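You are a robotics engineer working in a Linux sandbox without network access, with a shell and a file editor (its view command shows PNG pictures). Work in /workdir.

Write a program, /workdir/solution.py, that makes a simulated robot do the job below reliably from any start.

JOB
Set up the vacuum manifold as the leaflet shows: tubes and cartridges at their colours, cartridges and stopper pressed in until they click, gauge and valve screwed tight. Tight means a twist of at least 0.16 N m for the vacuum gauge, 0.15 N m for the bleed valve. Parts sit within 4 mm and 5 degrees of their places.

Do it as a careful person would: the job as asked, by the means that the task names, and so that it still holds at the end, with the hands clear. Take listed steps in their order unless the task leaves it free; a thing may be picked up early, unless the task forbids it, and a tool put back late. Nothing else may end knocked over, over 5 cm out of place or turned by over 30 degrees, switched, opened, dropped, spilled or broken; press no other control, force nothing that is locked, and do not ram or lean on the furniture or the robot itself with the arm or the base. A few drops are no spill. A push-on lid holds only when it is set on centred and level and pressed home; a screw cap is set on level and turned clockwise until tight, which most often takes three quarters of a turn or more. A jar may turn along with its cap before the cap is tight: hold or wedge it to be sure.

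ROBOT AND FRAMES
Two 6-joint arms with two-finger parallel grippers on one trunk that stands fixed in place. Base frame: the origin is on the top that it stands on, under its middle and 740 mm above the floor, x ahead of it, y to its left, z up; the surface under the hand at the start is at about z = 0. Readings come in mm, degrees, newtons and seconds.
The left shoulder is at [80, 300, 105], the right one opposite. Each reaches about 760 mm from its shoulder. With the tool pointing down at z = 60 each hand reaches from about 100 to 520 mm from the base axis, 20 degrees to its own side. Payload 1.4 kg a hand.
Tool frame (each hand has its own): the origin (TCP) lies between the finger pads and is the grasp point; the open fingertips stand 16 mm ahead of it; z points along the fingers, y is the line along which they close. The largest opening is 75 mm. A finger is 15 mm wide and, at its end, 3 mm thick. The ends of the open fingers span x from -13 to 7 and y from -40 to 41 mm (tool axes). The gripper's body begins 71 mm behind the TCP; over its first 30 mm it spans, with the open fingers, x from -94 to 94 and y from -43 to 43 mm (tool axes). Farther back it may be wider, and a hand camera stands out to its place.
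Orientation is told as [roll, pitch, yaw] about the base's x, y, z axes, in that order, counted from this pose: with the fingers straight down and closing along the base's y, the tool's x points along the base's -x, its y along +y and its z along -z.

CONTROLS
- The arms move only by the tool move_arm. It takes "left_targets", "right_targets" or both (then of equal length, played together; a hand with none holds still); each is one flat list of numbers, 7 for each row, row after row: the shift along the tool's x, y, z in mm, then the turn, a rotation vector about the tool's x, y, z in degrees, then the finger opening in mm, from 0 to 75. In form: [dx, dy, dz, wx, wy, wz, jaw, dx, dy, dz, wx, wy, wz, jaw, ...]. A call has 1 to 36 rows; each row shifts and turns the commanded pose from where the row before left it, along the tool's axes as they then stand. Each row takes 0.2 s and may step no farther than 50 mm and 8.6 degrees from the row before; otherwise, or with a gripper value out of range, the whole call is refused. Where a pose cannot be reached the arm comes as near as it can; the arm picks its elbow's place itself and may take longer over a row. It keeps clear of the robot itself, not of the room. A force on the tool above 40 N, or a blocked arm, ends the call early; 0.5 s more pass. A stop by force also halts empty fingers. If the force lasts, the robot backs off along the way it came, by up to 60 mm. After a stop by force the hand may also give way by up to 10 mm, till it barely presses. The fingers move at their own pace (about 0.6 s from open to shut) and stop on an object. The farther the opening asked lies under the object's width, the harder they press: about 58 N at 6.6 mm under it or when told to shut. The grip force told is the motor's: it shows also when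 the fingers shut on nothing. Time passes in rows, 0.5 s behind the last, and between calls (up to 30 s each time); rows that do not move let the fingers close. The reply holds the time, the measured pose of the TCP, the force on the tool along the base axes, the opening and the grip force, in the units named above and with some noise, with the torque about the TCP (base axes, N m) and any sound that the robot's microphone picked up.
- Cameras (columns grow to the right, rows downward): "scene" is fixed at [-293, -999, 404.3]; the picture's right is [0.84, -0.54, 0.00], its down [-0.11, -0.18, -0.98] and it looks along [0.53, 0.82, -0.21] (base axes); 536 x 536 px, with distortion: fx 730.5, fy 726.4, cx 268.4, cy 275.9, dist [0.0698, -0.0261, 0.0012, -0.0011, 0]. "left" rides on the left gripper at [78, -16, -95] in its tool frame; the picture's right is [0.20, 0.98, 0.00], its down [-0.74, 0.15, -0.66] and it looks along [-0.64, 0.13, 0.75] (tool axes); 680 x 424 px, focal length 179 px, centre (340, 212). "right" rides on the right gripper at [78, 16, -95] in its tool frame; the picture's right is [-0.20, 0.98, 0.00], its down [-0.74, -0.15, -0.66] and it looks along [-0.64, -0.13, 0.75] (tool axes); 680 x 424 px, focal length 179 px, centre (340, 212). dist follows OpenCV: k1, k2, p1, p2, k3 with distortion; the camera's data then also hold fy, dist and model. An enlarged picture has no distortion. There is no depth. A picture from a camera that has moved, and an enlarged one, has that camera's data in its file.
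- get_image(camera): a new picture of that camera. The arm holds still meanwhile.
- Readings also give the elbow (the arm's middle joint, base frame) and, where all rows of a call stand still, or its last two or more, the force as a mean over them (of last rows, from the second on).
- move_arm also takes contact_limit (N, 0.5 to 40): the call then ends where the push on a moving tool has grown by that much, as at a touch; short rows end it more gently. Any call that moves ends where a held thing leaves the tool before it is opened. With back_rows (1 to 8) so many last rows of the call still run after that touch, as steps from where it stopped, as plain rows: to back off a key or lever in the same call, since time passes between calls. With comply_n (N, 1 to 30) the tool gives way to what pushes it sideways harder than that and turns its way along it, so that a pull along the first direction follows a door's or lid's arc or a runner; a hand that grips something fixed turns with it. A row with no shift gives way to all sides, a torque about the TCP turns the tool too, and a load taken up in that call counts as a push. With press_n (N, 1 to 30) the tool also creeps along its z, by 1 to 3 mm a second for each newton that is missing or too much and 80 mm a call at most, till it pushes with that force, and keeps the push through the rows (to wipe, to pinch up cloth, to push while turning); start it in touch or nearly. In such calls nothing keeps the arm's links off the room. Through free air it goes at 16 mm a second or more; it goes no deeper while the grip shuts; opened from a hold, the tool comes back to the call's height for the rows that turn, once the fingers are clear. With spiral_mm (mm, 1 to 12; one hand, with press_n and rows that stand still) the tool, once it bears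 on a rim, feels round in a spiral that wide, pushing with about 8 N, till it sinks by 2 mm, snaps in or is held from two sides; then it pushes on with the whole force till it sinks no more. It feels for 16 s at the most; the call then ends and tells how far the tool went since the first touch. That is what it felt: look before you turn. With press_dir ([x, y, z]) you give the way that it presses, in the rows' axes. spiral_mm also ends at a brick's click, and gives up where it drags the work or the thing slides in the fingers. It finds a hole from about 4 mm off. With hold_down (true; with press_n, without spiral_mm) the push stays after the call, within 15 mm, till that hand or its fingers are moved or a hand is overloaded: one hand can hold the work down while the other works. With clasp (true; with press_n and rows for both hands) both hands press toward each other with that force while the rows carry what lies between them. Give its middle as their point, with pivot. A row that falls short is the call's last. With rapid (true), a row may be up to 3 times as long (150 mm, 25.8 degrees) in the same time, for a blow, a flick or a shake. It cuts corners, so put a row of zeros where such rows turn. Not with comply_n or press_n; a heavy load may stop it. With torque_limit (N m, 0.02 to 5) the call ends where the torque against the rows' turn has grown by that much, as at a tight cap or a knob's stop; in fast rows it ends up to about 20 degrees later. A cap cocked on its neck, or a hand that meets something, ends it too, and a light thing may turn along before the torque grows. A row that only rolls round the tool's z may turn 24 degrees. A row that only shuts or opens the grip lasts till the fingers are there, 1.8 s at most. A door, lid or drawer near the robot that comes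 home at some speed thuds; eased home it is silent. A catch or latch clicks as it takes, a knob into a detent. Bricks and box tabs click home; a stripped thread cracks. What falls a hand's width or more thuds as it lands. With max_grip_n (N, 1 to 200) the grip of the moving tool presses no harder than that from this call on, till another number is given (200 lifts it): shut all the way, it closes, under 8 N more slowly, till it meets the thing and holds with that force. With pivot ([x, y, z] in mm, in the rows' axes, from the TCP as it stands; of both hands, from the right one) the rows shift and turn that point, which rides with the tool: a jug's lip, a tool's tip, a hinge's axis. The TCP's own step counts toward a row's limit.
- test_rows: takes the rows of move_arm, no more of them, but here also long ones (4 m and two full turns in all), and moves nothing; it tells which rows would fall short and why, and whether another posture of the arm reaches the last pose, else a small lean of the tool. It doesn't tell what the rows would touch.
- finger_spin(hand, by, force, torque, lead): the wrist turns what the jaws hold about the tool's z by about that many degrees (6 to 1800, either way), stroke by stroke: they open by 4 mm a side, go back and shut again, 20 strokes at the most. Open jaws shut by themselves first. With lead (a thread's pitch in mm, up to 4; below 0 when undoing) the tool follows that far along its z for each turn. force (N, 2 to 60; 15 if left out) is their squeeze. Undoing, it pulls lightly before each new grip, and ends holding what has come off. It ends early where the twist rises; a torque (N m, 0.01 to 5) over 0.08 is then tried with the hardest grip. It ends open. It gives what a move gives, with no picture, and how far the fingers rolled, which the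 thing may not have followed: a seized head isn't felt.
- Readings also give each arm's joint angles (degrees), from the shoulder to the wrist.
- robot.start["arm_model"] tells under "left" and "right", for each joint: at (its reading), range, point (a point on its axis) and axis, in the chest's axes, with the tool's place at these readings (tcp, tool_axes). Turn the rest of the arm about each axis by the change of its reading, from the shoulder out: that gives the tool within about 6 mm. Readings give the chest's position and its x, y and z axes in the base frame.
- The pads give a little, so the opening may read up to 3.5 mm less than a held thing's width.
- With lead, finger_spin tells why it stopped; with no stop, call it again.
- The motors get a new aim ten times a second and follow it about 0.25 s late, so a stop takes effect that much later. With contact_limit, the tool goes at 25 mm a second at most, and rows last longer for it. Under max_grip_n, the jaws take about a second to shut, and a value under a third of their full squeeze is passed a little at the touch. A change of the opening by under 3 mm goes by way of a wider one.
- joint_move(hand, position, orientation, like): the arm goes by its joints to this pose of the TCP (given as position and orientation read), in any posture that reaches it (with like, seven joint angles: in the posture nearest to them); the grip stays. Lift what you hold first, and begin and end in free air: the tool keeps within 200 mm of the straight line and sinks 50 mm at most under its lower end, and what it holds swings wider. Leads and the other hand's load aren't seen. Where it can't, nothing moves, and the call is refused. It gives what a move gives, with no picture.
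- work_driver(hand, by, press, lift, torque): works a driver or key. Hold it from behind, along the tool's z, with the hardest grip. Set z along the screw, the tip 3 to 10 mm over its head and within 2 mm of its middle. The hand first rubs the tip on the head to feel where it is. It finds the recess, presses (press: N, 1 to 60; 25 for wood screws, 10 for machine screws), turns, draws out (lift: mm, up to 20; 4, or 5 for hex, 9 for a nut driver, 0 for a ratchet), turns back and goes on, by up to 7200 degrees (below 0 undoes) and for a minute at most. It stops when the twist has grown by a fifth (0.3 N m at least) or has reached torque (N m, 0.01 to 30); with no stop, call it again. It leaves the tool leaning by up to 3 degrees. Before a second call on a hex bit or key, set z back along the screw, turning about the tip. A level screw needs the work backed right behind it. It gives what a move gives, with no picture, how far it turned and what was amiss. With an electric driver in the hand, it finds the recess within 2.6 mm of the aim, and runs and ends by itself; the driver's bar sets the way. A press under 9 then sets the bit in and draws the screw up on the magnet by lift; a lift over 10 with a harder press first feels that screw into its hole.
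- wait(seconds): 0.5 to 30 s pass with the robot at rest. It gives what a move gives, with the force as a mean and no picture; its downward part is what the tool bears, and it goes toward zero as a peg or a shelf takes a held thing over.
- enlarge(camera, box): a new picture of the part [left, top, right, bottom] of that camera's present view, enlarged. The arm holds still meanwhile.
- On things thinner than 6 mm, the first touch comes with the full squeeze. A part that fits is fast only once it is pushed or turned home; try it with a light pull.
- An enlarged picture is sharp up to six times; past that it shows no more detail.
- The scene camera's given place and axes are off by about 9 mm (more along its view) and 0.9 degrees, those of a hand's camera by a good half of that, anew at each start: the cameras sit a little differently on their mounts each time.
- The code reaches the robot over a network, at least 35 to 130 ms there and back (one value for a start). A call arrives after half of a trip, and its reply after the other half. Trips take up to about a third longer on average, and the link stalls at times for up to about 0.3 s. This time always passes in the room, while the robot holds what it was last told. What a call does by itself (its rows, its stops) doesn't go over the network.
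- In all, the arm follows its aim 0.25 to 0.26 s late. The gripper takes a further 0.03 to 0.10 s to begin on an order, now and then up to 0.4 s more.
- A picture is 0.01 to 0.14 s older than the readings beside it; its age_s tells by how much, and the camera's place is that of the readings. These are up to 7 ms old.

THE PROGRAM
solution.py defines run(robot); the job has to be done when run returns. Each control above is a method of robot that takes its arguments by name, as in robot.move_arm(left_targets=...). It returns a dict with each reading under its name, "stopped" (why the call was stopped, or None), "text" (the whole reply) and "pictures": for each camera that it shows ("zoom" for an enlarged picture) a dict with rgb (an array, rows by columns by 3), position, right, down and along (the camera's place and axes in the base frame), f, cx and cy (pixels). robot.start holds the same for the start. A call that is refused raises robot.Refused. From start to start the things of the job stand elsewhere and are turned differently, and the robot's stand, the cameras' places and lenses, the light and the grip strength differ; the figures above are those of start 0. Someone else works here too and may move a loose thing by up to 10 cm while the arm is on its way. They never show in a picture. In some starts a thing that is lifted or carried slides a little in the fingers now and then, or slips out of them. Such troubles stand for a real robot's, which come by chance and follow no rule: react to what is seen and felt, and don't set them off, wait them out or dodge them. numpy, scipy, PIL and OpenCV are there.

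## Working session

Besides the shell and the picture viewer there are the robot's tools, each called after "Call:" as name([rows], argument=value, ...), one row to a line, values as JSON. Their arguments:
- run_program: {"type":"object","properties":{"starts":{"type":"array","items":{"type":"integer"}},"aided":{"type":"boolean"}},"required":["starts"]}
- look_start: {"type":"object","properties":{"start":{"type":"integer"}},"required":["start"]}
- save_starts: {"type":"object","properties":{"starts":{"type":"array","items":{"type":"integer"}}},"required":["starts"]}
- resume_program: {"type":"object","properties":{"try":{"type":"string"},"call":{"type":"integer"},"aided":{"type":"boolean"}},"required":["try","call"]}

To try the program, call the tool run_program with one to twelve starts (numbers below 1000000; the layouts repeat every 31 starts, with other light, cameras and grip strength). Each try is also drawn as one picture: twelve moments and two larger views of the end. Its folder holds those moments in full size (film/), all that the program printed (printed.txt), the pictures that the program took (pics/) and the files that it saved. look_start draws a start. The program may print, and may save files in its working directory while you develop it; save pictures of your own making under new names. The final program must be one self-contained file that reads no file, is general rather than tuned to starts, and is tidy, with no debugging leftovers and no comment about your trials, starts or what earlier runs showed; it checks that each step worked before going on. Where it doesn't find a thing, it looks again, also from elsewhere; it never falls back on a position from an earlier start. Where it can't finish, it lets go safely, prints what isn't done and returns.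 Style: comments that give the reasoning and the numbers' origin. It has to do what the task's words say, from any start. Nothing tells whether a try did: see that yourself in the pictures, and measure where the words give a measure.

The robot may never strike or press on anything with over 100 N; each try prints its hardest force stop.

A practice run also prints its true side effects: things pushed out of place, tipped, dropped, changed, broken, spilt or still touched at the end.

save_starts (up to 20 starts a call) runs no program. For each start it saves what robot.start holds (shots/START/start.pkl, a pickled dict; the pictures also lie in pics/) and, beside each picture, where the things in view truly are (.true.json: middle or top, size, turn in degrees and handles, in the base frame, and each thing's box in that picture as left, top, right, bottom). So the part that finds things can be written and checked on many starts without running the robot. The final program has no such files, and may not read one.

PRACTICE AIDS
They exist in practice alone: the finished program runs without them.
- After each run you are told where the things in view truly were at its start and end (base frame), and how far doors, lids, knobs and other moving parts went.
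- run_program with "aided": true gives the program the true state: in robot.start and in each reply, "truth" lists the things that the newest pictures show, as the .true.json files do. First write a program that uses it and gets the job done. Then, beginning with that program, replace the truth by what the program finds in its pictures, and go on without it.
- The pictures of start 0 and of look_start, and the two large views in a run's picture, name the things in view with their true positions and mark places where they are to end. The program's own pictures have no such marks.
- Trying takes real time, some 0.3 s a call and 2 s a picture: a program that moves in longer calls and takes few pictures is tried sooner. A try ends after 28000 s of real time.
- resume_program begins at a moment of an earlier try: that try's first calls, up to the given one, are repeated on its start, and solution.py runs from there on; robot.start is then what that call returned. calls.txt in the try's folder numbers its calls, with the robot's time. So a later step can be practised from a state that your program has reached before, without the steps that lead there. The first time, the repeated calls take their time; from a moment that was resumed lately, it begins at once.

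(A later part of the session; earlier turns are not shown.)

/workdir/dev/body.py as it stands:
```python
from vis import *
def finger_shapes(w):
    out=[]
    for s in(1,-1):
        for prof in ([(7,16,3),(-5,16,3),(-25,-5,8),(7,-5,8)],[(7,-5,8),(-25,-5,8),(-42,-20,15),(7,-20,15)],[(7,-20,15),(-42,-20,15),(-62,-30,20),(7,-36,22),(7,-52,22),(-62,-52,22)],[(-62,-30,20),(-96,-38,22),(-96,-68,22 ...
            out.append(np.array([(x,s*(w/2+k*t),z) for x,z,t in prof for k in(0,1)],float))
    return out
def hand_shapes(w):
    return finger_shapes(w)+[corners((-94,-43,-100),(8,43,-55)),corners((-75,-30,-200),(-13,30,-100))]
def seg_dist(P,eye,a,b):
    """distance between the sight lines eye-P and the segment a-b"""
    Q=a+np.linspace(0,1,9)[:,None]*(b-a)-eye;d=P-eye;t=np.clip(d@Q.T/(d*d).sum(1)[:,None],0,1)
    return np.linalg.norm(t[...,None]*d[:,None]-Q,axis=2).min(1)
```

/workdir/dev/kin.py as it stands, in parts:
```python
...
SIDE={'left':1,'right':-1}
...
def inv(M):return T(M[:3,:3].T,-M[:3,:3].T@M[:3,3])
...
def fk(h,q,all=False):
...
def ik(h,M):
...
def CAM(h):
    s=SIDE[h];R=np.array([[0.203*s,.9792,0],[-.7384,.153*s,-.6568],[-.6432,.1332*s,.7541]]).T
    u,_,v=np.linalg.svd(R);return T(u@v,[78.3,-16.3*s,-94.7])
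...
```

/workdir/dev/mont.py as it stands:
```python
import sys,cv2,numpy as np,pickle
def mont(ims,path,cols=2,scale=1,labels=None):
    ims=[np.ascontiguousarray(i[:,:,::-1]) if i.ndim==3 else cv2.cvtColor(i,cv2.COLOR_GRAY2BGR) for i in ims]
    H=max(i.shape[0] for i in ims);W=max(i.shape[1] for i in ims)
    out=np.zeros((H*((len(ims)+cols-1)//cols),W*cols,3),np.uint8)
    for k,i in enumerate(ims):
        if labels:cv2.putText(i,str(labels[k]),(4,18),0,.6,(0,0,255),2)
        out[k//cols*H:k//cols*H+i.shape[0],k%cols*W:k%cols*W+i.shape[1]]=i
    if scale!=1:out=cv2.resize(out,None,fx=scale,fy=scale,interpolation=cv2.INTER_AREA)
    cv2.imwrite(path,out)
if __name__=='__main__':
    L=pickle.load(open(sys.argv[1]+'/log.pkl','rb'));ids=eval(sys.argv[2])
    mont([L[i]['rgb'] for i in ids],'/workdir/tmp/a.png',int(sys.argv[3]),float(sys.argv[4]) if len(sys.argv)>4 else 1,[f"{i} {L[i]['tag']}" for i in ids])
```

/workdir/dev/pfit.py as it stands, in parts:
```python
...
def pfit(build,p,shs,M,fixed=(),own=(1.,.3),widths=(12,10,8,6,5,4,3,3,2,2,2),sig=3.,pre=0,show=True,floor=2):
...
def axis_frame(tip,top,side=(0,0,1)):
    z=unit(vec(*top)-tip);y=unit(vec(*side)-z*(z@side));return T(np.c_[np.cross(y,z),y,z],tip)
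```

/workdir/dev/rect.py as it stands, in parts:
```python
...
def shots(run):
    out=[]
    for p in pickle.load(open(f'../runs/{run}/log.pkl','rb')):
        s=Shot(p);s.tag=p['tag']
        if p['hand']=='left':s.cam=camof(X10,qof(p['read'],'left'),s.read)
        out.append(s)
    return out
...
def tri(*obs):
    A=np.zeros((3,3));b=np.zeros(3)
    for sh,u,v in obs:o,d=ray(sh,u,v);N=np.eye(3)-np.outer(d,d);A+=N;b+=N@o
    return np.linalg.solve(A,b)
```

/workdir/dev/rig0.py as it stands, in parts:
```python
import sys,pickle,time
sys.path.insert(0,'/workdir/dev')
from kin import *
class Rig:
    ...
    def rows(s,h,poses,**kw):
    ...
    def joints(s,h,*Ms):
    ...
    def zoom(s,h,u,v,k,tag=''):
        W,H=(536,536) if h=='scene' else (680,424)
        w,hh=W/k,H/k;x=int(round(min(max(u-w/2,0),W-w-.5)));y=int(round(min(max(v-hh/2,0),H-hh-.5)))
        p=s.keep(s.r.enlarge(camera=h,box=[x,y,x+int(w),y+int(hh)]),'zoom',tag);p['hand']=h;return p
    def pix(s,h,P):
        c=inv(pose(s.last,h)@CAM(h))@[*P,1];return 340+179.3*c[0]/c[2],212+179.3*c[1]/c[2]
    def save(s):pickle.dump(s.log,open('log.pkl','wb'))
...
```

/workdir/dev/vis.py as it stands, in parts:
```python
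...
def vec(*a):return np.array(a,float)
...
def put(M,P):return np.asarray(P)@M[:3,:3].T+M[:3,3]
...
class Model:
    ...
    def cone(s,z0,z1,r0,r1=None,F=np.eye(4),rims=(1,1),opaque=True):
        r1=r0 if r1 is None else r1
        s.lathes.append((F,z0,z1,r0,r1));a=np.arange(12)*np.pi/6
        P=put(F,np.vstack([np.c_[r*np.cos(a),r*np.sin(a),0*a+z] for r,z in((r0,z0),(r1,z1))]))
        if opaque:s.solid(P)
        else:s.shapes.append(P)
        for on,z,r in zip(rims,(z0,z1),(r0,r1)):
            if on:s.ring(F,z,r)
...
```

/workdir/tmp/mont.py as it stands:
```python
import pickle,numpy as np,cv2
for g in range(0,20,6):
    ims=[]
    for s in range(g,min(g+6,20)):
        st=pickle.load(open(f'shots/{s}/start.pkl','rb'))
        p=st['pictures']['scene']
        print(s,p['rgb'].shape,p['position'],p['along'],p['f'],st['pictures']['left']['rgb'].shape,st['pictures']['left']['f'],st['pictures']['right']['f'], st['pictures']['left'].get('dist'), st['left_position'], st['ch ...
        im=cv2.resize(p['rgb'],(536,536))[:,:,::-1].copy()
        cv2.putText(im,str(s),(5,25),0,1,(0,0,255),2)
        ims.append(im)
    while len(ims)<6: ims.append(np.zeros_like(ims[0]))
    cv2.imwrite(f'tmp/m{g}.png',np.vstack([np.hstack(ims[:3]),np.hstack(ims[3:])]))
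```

View /workdir/tmp/a.png

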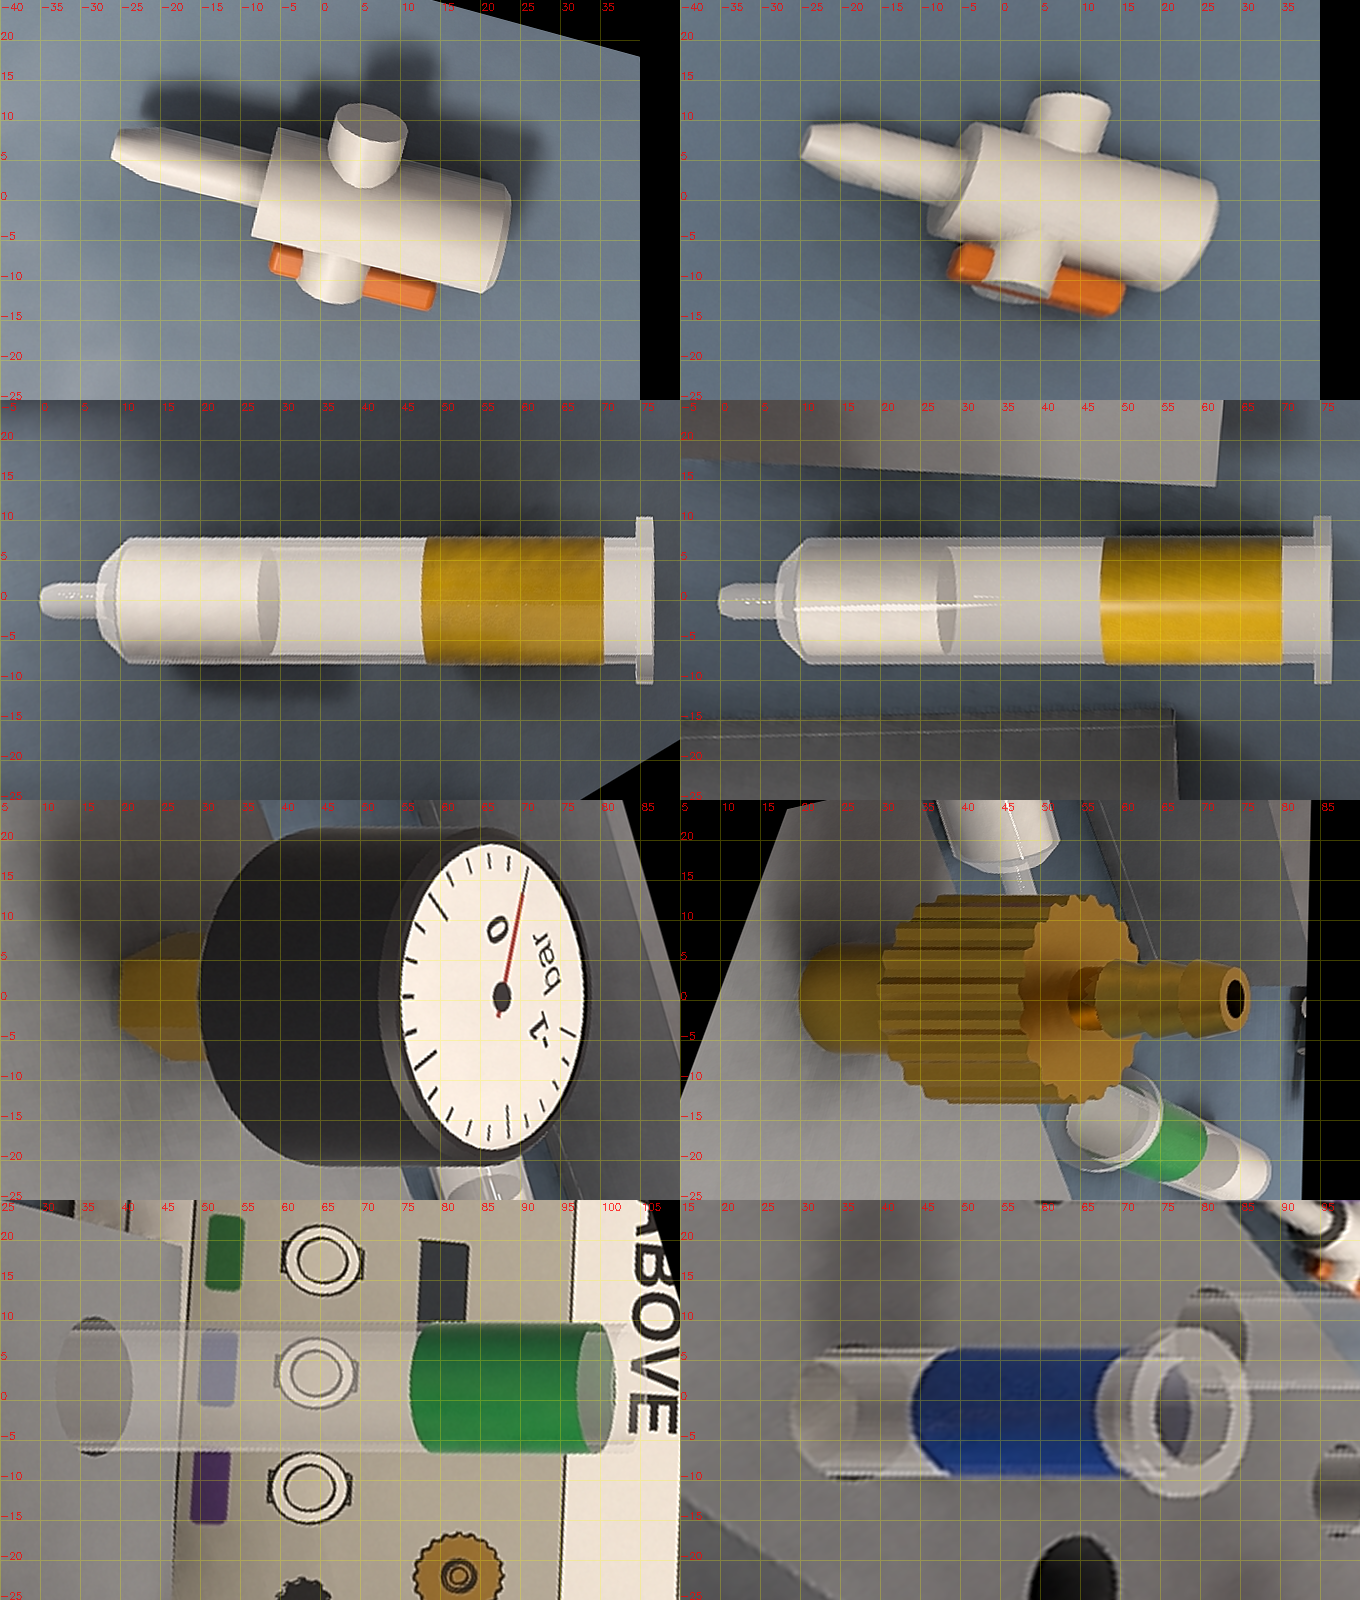

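```bash
cd /workdir; cat > solution.py <<'E'
import sys,os;sys.path.insert(0,'/workdir/dev')
from rig0 import *
from body import *
def run(robot):
    g=Rig(robot);rng=np.random.default_rng(1);h='right';st=int(os.getcwd().split('start')[-1])
    g.joints('left',[-10,-30,95,70,90,0]);g.jaw[h]=0
    g.joints(h,[-10,-30,95,70,90,0])
    Q=rng.uniform([-80,-50,50,20,15,-115],[80,60,150,86,165,115],(40000,6));C=[]
    for q in Q:
        M,J,_=fk(h,q,True);c=M@CAM(h)
        pts=np.array([M[:3,3],c[:3,3],J[3],put(M,vec(-90,0,-60)),put(M,vec(0,0,-100))])
        if (pts[:,2]<np.where(pts[:,0]>220,170,110)).any() or pts[:,0].max()>470 or pts[:,0].min()<130 or pts[:,1].min()<-600 or pts[:,1].max()>30 or J[2][2]<260:continue
        C.append((q,c))
    def at(P,d,size,tag):
        P=vec(*P);d=vec(*d);best=None
        for q,c in C:
            e=np.linalg.norm(c[:3,3]-P-d)
            if best and e>best[0]:continue
            X=put(inv(c),P);uv=179.3*X[:2]/X[2];rr=179.3*size/2/X[2]
            if X[2]<50 or abs(uv[0])>250-rr or uv[1]<-200+rr*.6 or uv[1]>-40-rr*.6:continue
            best=(e,q,X[2],uv)
        q=best[1];q0=ik(h,g.cmd[h]);up=lambda q:[q[0],min(q[1],0),min(q[2],80),min(q[3],70),q[4],q[5]]
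        g.joints(h,up(q0),up(q),q)
        u,v=g.pix(h,P);g.zoom(h,u,v,min(6,max(1.2,500/(179.3*size/best[2]))),tag)
    for P,tag in {7:[((170,-520,8),'stopper'),((400,-470,10),'valve')],9:[((130,-20,25),'gauge')],0:[((180,-254,8),'stopper')]}[st]:
        for d in((0,0,170),(60,-110,110),(0,110,110)):at(P,d,130,tag)
    g.joints(h,[-10,-30,95,70,90,0])
    for h in SIDE:
        for w in(75,45,20):
            g.jaw[h]=w;g.joints(h,[-10,0,70,80,90,0]);g.rows(h,[g.cmd[h]]*3);g.zoom(h,340,212,2.5,f'fingers{w}')
    g.save()
E
cd dev; python3 - <<'E'
from mont import mont
import cv2
ims=[cv2.imread(f'../shots/{s}/pics/000_right.png')[:,:,::-1] for s in range(20)]
mont(ims,'../tmp/b.png',4,.55,list(range(20)))
E
```

```text
(no output)
```

Call:
run_program(starts=[7,9,0])

```text
start 7: the program ran to its end; ended at 65 s after 35 calls; force stops 0; side effects: none; picture: runs/011_start7/film.png
truly, at the start (base frame, mm): collection rack middle [148.0, 127.0, 53.0], turned 92.0 degrees; manifold lid middle [414.0, 250.0, 22.0], turned -33.0 degrees; red collection tube middle [477.0, -345.0, 54.0], turned -91.0 degrees; stopcock middle [155.0, -121.0, 6.0], turned 65.0 degrees; yellow collection tube middle [475.0, -433.0, 54.0], turned -91.0 degrees; stopcock middle [156.0, -238.0, 6.0], turned -106.0 degrees; green collection tube middle [478.0, -257.0, 54.0], turned -91.0 degrees; stopcock middle [107.0, -422.0, 6.0], turned 43.0 degrees; stopcock middle [99.0, -509.0, 6.0], turned 81.0 degrees; purple collection tube middle [477.0, -301.0, 54.0], turned -91.0 degrees; stopcock middle [436.0, -157.0, 6.0], turned -115.0 degrees; red cartridge middle [428.0, -388.0, 42.0], turned 89.0 degrees; yellow cartridge middle [363.0, -237.0, 9.0],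 turned -103.0 degrees; green cartridge middle [380.0, -519.0, 9.0], turned 22.0 degrees; blue cartridge middle [429.0, -300.0, 42.0], turned 89.0 degrees; purple cartridge middle [429.0, -344.0, 42.0], turned 89.0 degrees
truly, at the end (base frame, mm): collection rack middle [148.0, 127.0, 53.0], turned 92.0 degrees; manifold lid middle [414.0, 250.0, 22.0], turned -33.0 degrees; red collection tube middle [477.0, -345.0, 54.0], turned -91.0 degrees; stopcock middle [155.0, -121.0, 6.0], turned 65.0 degrees; yellow collection tube middle [475.0, -433.0, 54.0], turned -91.0 degrees; stopcock middle [156.0, -238.0, 6.0], turned -106.0 degrees; green collection tube middle [478.0, -257.0, 54.0], turned -91.0 degrees; blue collection tube middle [476.0, -389.0, 54.0], turned -91.0 degrees; stopcock middle [99.0, -509.0, 6.0], turned 81.0 degrees; purple collection tube middle [477.0, -301.0, 54.0], turned -91.0 degrees; stopcock middle [436.0, -157.0, 6.0], turned -115.0 degrees; red cartridge middle [428.0, -388.0, 42.0], turned 89.0 degrees; yellow cartridge middle [363.0, -237.0, 9.0], turned -103.0 degrees; green cartridge middle [380.0, -519.0, 9.0], turned 22.0 degrees; blue cartridge middle [429.0, -300.0, 42.0], turned 89.0 degrees; purple cartridge middle [429.0, -344.0, 42.0], turned 89.0 degrees

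start 9: the program ran to its end; ended at 45 s after 27 calls; force stops 0; side effects: none; picture: runs/011_start9/film.png
truly, at the start (base frame, mm): collection rack middle [210.0, 521.0, 53.0], turned -90.0 degrees; manifold lid middle [478.0, 547.0, 22.0], turned -167.0 degrees; red collection tube middle [494.0, -68.0, 54.0], turned -94.0 degrees; stopcock middle [209.0, 344.0, 6.0], turned 81.0 degrees; yellow collection tube middle [488.0, -156.0, 54.0], turned -94.0 degrees; stopcock middle [461.0, 176.0, 6.0], turned 134.0 degrees; green collection tube middle [501.0, 19.0, 54.0], turned -94.0 degrees; stopcock middle [111.0, -189.0, 6.0], turned -151.0 degrees; blue collection tube middle [491.0, -112.0, 54.0], turned -94.0 degrees; stopcock middle [176.0, 24.0, 6.0], turned -121.0 degrees; purple collection tube middle [497.0, -25.0, 54.0], turned -94.0 degrees; stopcock middle [448.0, 123.0, 6.0], turned -135.0 degrees; red cartridge middle [443.0, -109.0, 42.0], turned 86.0 degrees; yellow cartridge middle [420.0, 23.0, 9.0], turned -3.0 degrees; green cartridge middle [366.0, -239.0, 9.0], turned 39.0 degrees; blue cartridge middle [450.0, -21.0, 42.0], turned 86.0 degrees
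truly, at the end (base frame, mm): collection rack middle [210.0, 521.0, 53.0], turned -90.0 degrees; manifold lid middle [478.0, 547.0, 22.0], turned -167.0 degrees; red collection tube middle [494.0, -68.0, 54.0], turned -94.0 degrees; stopcock middle [209.0, 344.0, 6.0], turned 81.0 degrees; yellow collection tube middle [488.0, -156.0, 54.0], turned -94.0 degrees; stopcock middle [461.0, 176.0, 6.0], turned 134.0 degrees; green collection tube middle [501.0, 19.0, 54.0], turned -94.0 degrees; stopcock middle [111.0, -189.0, 6.0], turned -151.0 degrees; blue collection tube middle [491.0, -112.0, 54.0], turned -94.0 degrees; stopcock middle [176.0, 24.0, 6.0], turned -121.0 degrees; purple collection tube middle [497.0, -25.0, 54.0], turned -94.0 degrees; stopcock middle [448.0, 123.0, 6.0], turned -135.0 degrees; red cartridge middle [443.0, -109.0, 42.0], turned 86.0 degrees; yellow cartridge middle [420.0, 23.0, 9.0], turned -3.0 degrees; green cartridge middle [366.0, -239.0, 9.0], turned 39.0 degrees; blue cartridge middle [450.0, -21.0, 42.0], turned 86.0 degrees

start 0: the program ran to its end; ended at 42 s after 27 calls; force stops 0; side effects: none; picture: runs/011_start0/film.png
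truly, at the start (base frame, mm): collection rack middle [262.0, 383.0, 53.0], turned 164.0 degrees; manifold lid middle [505.0, 549.0, 22.0], turned -128.0 degrees; red collection tube middle [465.0, -123.0, 54.0], turned -88.0 degrees; stopcock middle [482.0, 124.0, 6.0], turned 168.0 degrees; yellow collection tube middle [467.0, -211.0, 54.0], turned -88.0 degrees; green collection tube middle [462.0, -35.0, 54.0], turned -88.0 degrees; stopcock middle [546.0, -252.0, 6.0], turned -108.0 degrees; blue collection tube middle [466.0, -167.0, 54.0], turned -88.0 degrees; stopcock middle [139.0, 120.0, 6.0], turned -85.0 degrees; purple collection tube middle [463.0, -79.0, 54.0], turned -88.0 degrees; stopcock middle [277.0, -309.0, 6.0], turned -55.0 degrees; red cartridge middle [418.0, -169.0, 42.0], turned 92.0 degrees; yellow cartridge middle [484.0, 32.0, 9.0], turned -110.0 degrees; green cartridge middle [369.0, -304.0, 9.0], turned -113.0 degrees; blue cartridge middle [415.0, -81.0, 42.0], turned 92.0 degrees; purple cartridge middle [417.0, -125.0, 42.0], turned 92.0 degrees
truly, at the end (base frame, mm): collection rack middle [262.0, 383.0, 53.0], turned 164.0 degrees; manifold lid middle [505.0, 549.0, 22.0], turned -128.0 degrees; red collection tube middle [465.0, -123.0, 54.0], turned -88.0 degrees; stopcock middle [482.0, 124.0, 6.0], turned 168.0 degrees; yellow collection tube middle [467.0, -211.0, 54.0], turned -88.0 degrees; green collection tube middle [462.0, -35.0, 54.0], turned -88.0 degrees; stopcock middle [546.0, -252.0, 6.0], turned -108.0 degrees; blue collection tube middle [466.0, -167.0, 54.0], turned -88.0 degrees; stopcock middle [139.0, 120.0, 6.0], turned -85.0 degrees; purple collection tube middle [463.0, -79.0, 54.0], turned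 -88.0 degrees; stopcock middle [277.0, -309.0, 6.0], turned -55.0 degrees; red cartridge middle [418.0, -169.0, 42.0], turned 92.0 degrees; yellow cartridge middle [484.0, 32.0, 9.0], turned -110.0 degrees; green cartridge middle [369.0, -304.0, 9.0], turned -113.0 degrees; blue cartridge middle [415.0, -81.0, 42.0], turned 92.0 degrees; purple cartridge middle [417.0, -125.0, 42.0], turned 92.0 degrees
```

View /workdir/tmp/b.png

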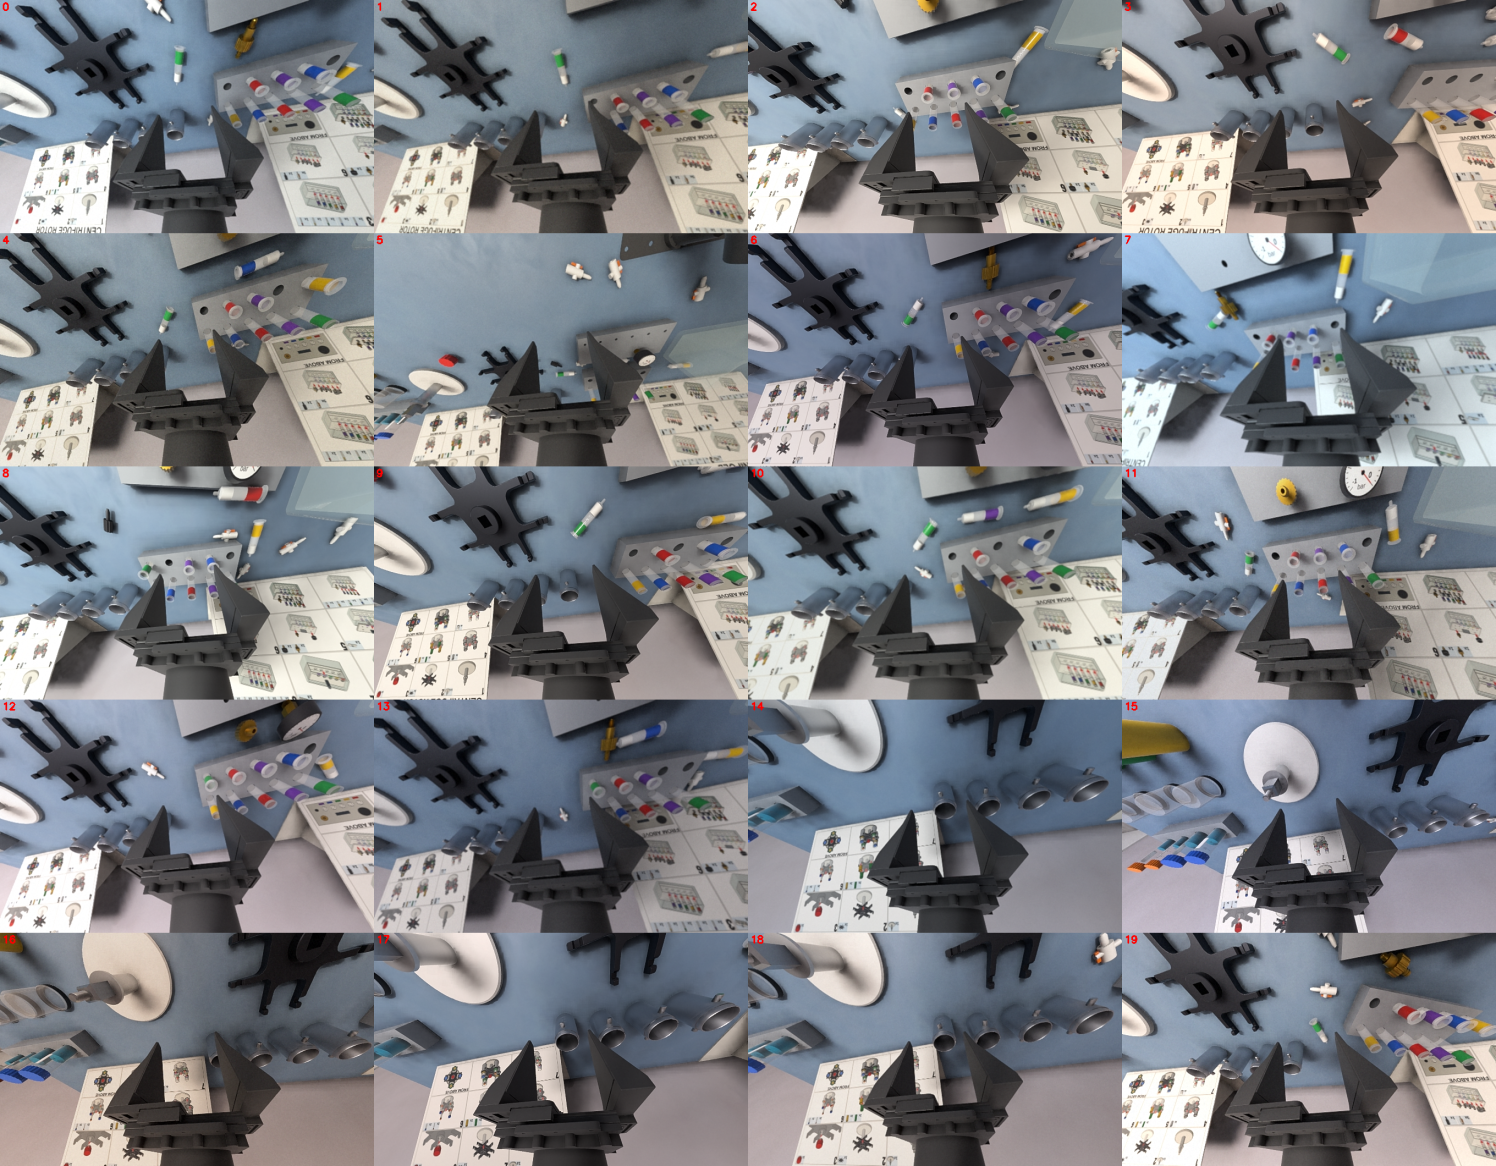

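```bash
cd /workdir/dev; python3 - <<'E'
from mont import mont
import pickle
L={s:pickle.load(open(f'../runs/011_start{s}/log.pkl','rb')) for s in (7,9,0)}
ims=[L[7][i]['rgb'] for i in (3,4,5)]+[L[9][i]['rgb'] for i in (0,1,2)]+[L[0][i]['rgb'] for i in (0,1,2)]+[L[0][i]['rgb'] for i in (3,5,6)]
mont(ims,'../tmp/a.png',3,.85,list(range(12)))
E
```

```text
(no output)
```

View /workdir/tmp/a.png

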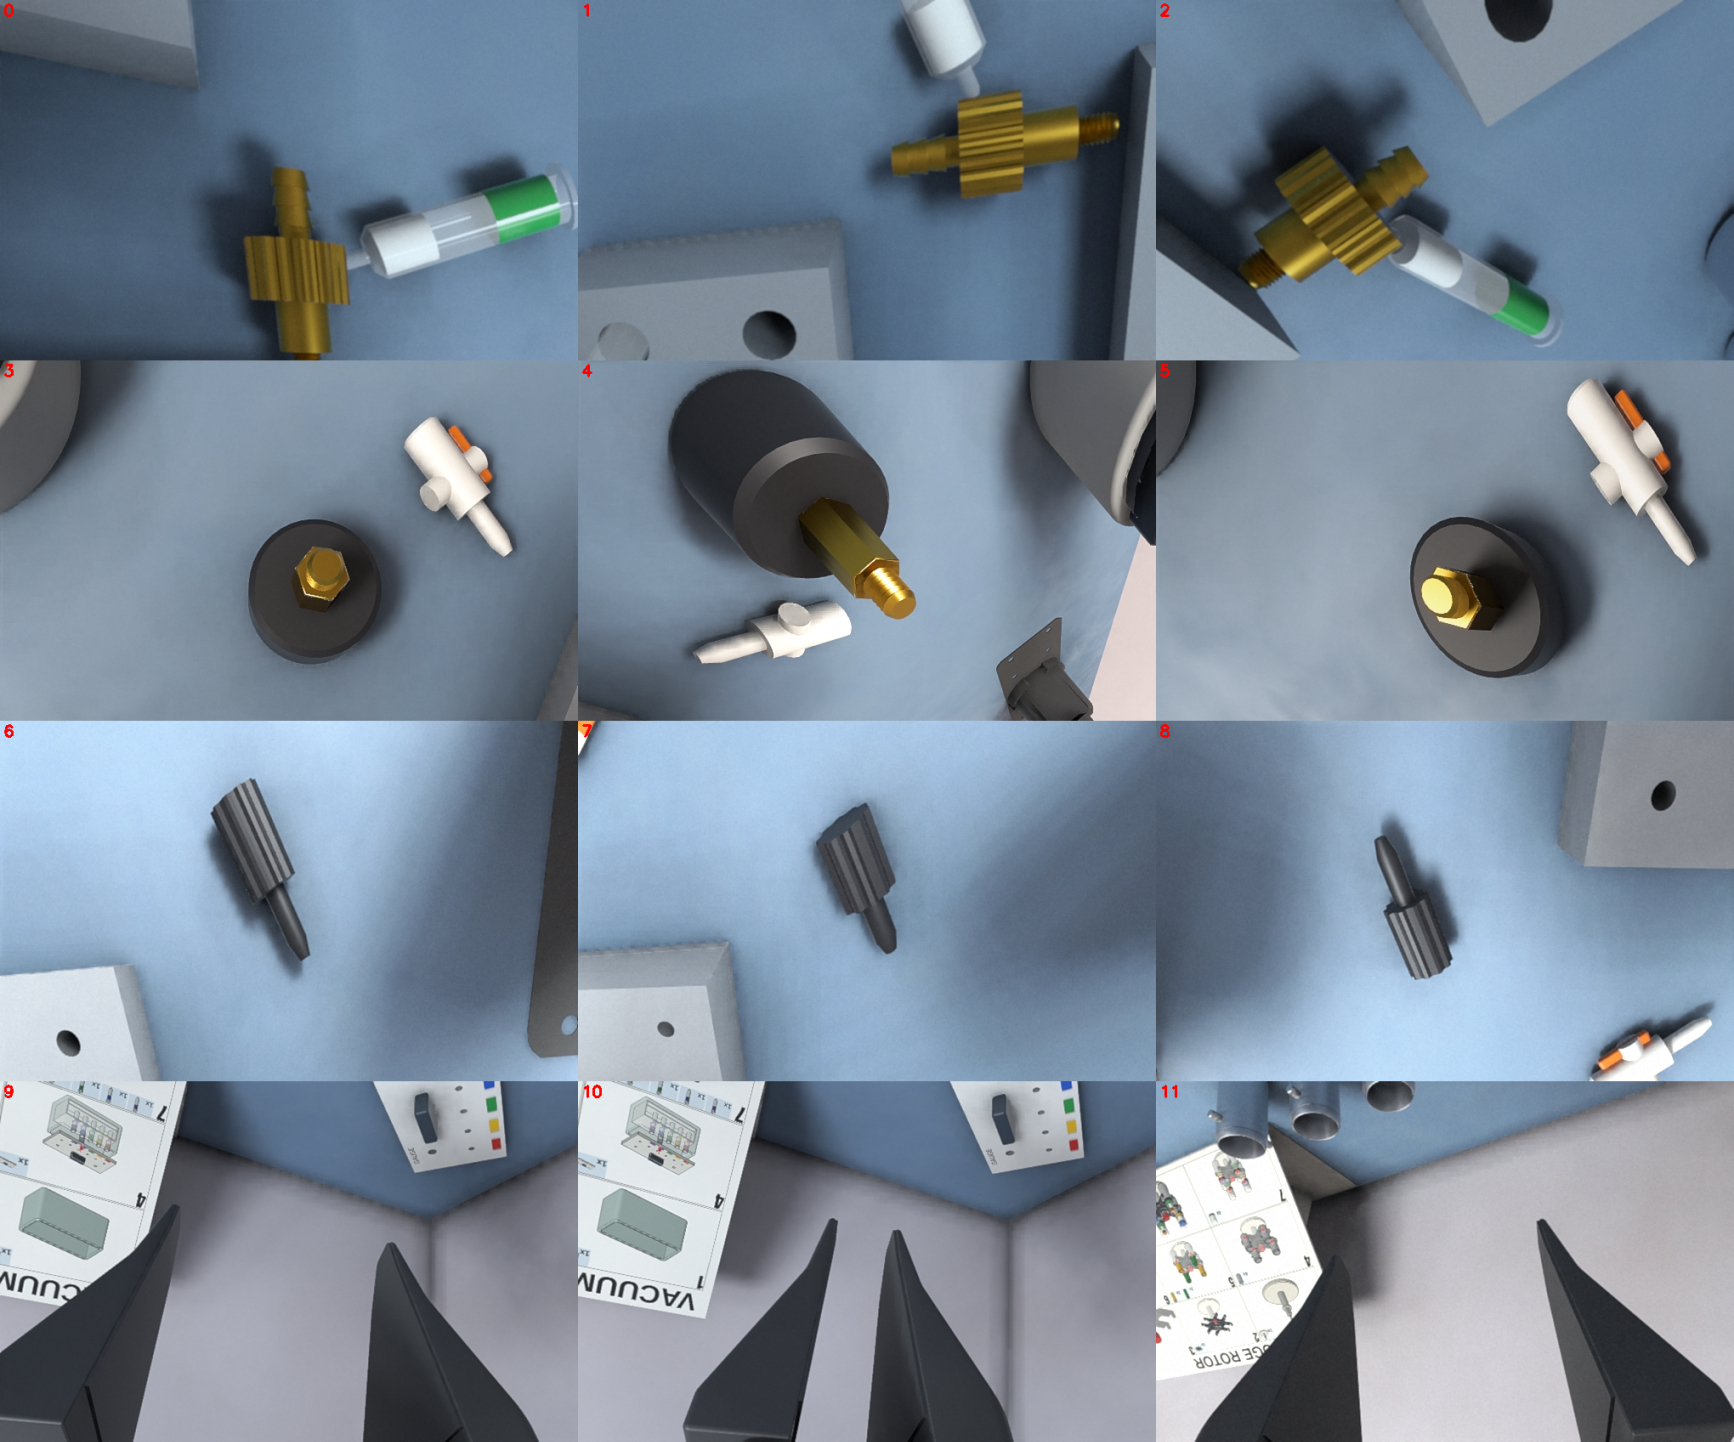

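```bash
cd /workdir; grep -rhoE '\{"name": "(port stopper|[a-z ]*gauge|[a-z ]*valve|[a-z ]*tank)"[^}]*\}' shots runs 2>/dev/null | sort | uniq | head; cd dev; cat > m5.py <<'E'
from pfit import *
S=shots('010_start10');S6=shots('006_start10')
R={s:shots(f'011_start{s}') for s in (7,9,0)}
k=1/.85
def P(i,x,y):return (x-578*(i%3))*k,(y-360.4*(i//3))*k
YF=T(rx(-np.pi/2))
def stopcock(r0,z1,r1,z2,r2,rb,zc,zb,br,y0,y1,l0,l1,lw,ly0,ly1):
    m=Model(.9);m.cone(0,z1,r0,r1,rims=(1,0));m.cone(z1,z2,r1,r2,rims=(0,1));m.cone(z2,zc,rb,rims=(1,0));m.cone(zc,49,rb,rb-1,rims=(0,1))
    m.cone(y0,y1,br,F=T(None,(0,0,zb))@YF);m.box((-lw,ly0,l0),(lw,ly1,l1));return m
tip=vec(200.8,129.4,6.5);d=vec(np.cos(np.radians(-14)),np.sin(np.radians(-14)),0)
M=axis_frame(tip,tip+d,vec(.24,.97,0)*.9+vec(0,0,.42))
p,M,i1=pfit(stopcock,dict(r0=1.9,z1=4,r1=3.1,z2=19,r2=3.1,rb=6.6,zc=48,zb=31,br=4.5,y0=-11,y1=11,l0=23,l1=43,lw=1.7,ly0=-11,ly1=-8),[S[7],S[8],S[3],S[0]],M,pre=25,sig=1.5,own=(1.5,.2))
print(M[:3,:3])
def valve(r0,z0,rt,z1,rs,z2,rk,z3,rb,L):
    m=Model(1);m.cone(0,z0,r0,rt,rims=(1,0));m.cone(z0,z1,rt,rims=(0,0));m.cone(z1,z2,rs,rims=(1,0));m.cone(z2,z3,rk);m.cone(z3,L,rb,rims=(0,1));return m
a=R[7][3:6];tip=tri((a[1],*P(1,1118,127)),(a[2],*P(2,1245,280)));top=tri((a[1],*P(1,892,160)),(a[2],*P(2,1420,162)),(a[0],*P(0,290,170)));print(tip,top,np.linalg.norm(tip-top))
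p,M,i2=pfit(valve,dict(r0=2.8,z0=1.5,rt=3.9,z1=10,rs=6.6,z2=25,rk=13,z3=43,rb=4.3,L=62),a,axis_frame(tip,top),fixed=('rk',),pre=25,own=(4,.5))
def gauge(r0,z0,rt,z1,rs,z2,rk,L,ch):
    m=Model(1);m.cone(0,z0,r0,rt,rims=(1,0));m.cone(z0,z1,rt,rims=(0,0));m.cone(z1,z2,rs,rims=(0,0));m.cone(z2,z2+ch,rk-ch,rk,rims=(1,1));m.cone(z2+ch,L-ch,rk,rims=(0,1));m.cone(L-ch,L,rk,rk-ch,rims=(0,1));return m
a=R[9][:3];tip=tri((a[0],*P(3,324,565)),(a[1],*P(4,900,605)),(a[2],*P(5,1438,595)));print(tip)
p,M,i3=pfit(gauge,dict(r0=3.7,z0=1.5,rt=4.9,z1=10,rs=7.6,z2=28,rk=21,L=55,ch=2),a,axis_frame(tip,tip-(0,0,1),(1,0,0)),fixed=('rk',),pre=25,own=(4,.5))
def stopper(r0,z1,r1,z2,rb,L):
    m=Model(.9);m.cone(0,z1,r0,r1,rims=(1,0));m.cone(z1,z2,r1,rims=(0,0));m.cone(z2,L,rb);return m
a=R[0][:3];tip=tri((a[0],*P(6,305,958)),(a[1],*P(7,888,950)),(a[2],*P(8,1382,838)));top=tri((a[0],*P(6,233,795)),(a[1],*P(7,843,825)),(a[2],*P(8,1434,968)));print(tip,top,np.linalg.norm(tip-top))
p,M,i4=pfit(stopper,dict(r0=1.9,z1=4,r1=3.1,z2=19,rb=7.5,L=43),a,axis_frame(tip,top),pre=25,own=(2,.3))
mont(i1[:3]+i2+i3+i4,'../tmp/a.png',3,.8)
E
python3 m5.py
```

```text
stopcock good 0.91 at [200.84 129.73   7.81] [90.44 79.82 76.27]
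   r0=1.71(0.2) z1=4.74(0.6) r1=3.20(0.1) z2=18.98(0.1) r2=3.23(0.1) rb=6.54(0.0) zc=47.95(0.4) zb=30.04(0.1) br=4.49(0.1) y0=-11.06(0.1) y1=11.01(0.1) l0=23.00(1.5) l1=43.00(1.5) lw=1.05(0.2) ly0=-11.06(0.1) ly1=-7.05(0.1)
[[ 0.04  0.24  0.97]
 [ 0.17  0.95 -0.24]
 [-0.98  0.18 -0.  ]]
[ 331.11 -474.19   -2.45] [ 397.93 -471.85   -0.58] 66.88103021507928
valve good 0.71 at [ 330.04 -471.91    2.42] [89.29  0.   92.2 ]
   r0=2.81(0.5) z0=2.01(1.2) rt=3.71(0.1) z1=10.54(0.3) rs=7.24(0.1) z2=25.26(0.3) z3=42.24(0.3) rb=4.33(0.1) L=61.52(0.4)
[141.23 -31.28  52.74]
gauge good 0.80 at [141.71 -31.63  53.35] [-177.48    1.19   90.03]
   r0=4.00(0.1) z0=1.84(1.0) rt=4.93(0.1) z1=10.00(3.0) rs=8.00(0.1) z2=30.13(0.2) L=53.76(0.4) ch=1.98(0.0)
[ 169.11 -238.62    5.81] [ 186.81 -275.06    6.73] 40.52227707302868
stopper good 0.67 at [ 170.2  -237.39    3.8 ] [89.25  0.02 26.79]
   r0=1.62(0.3) z1=4.63(0.9) r1=3.02(0.1) z2=19.17(0.4) rb=7.42(0.1) L=41.32(0.7)
```

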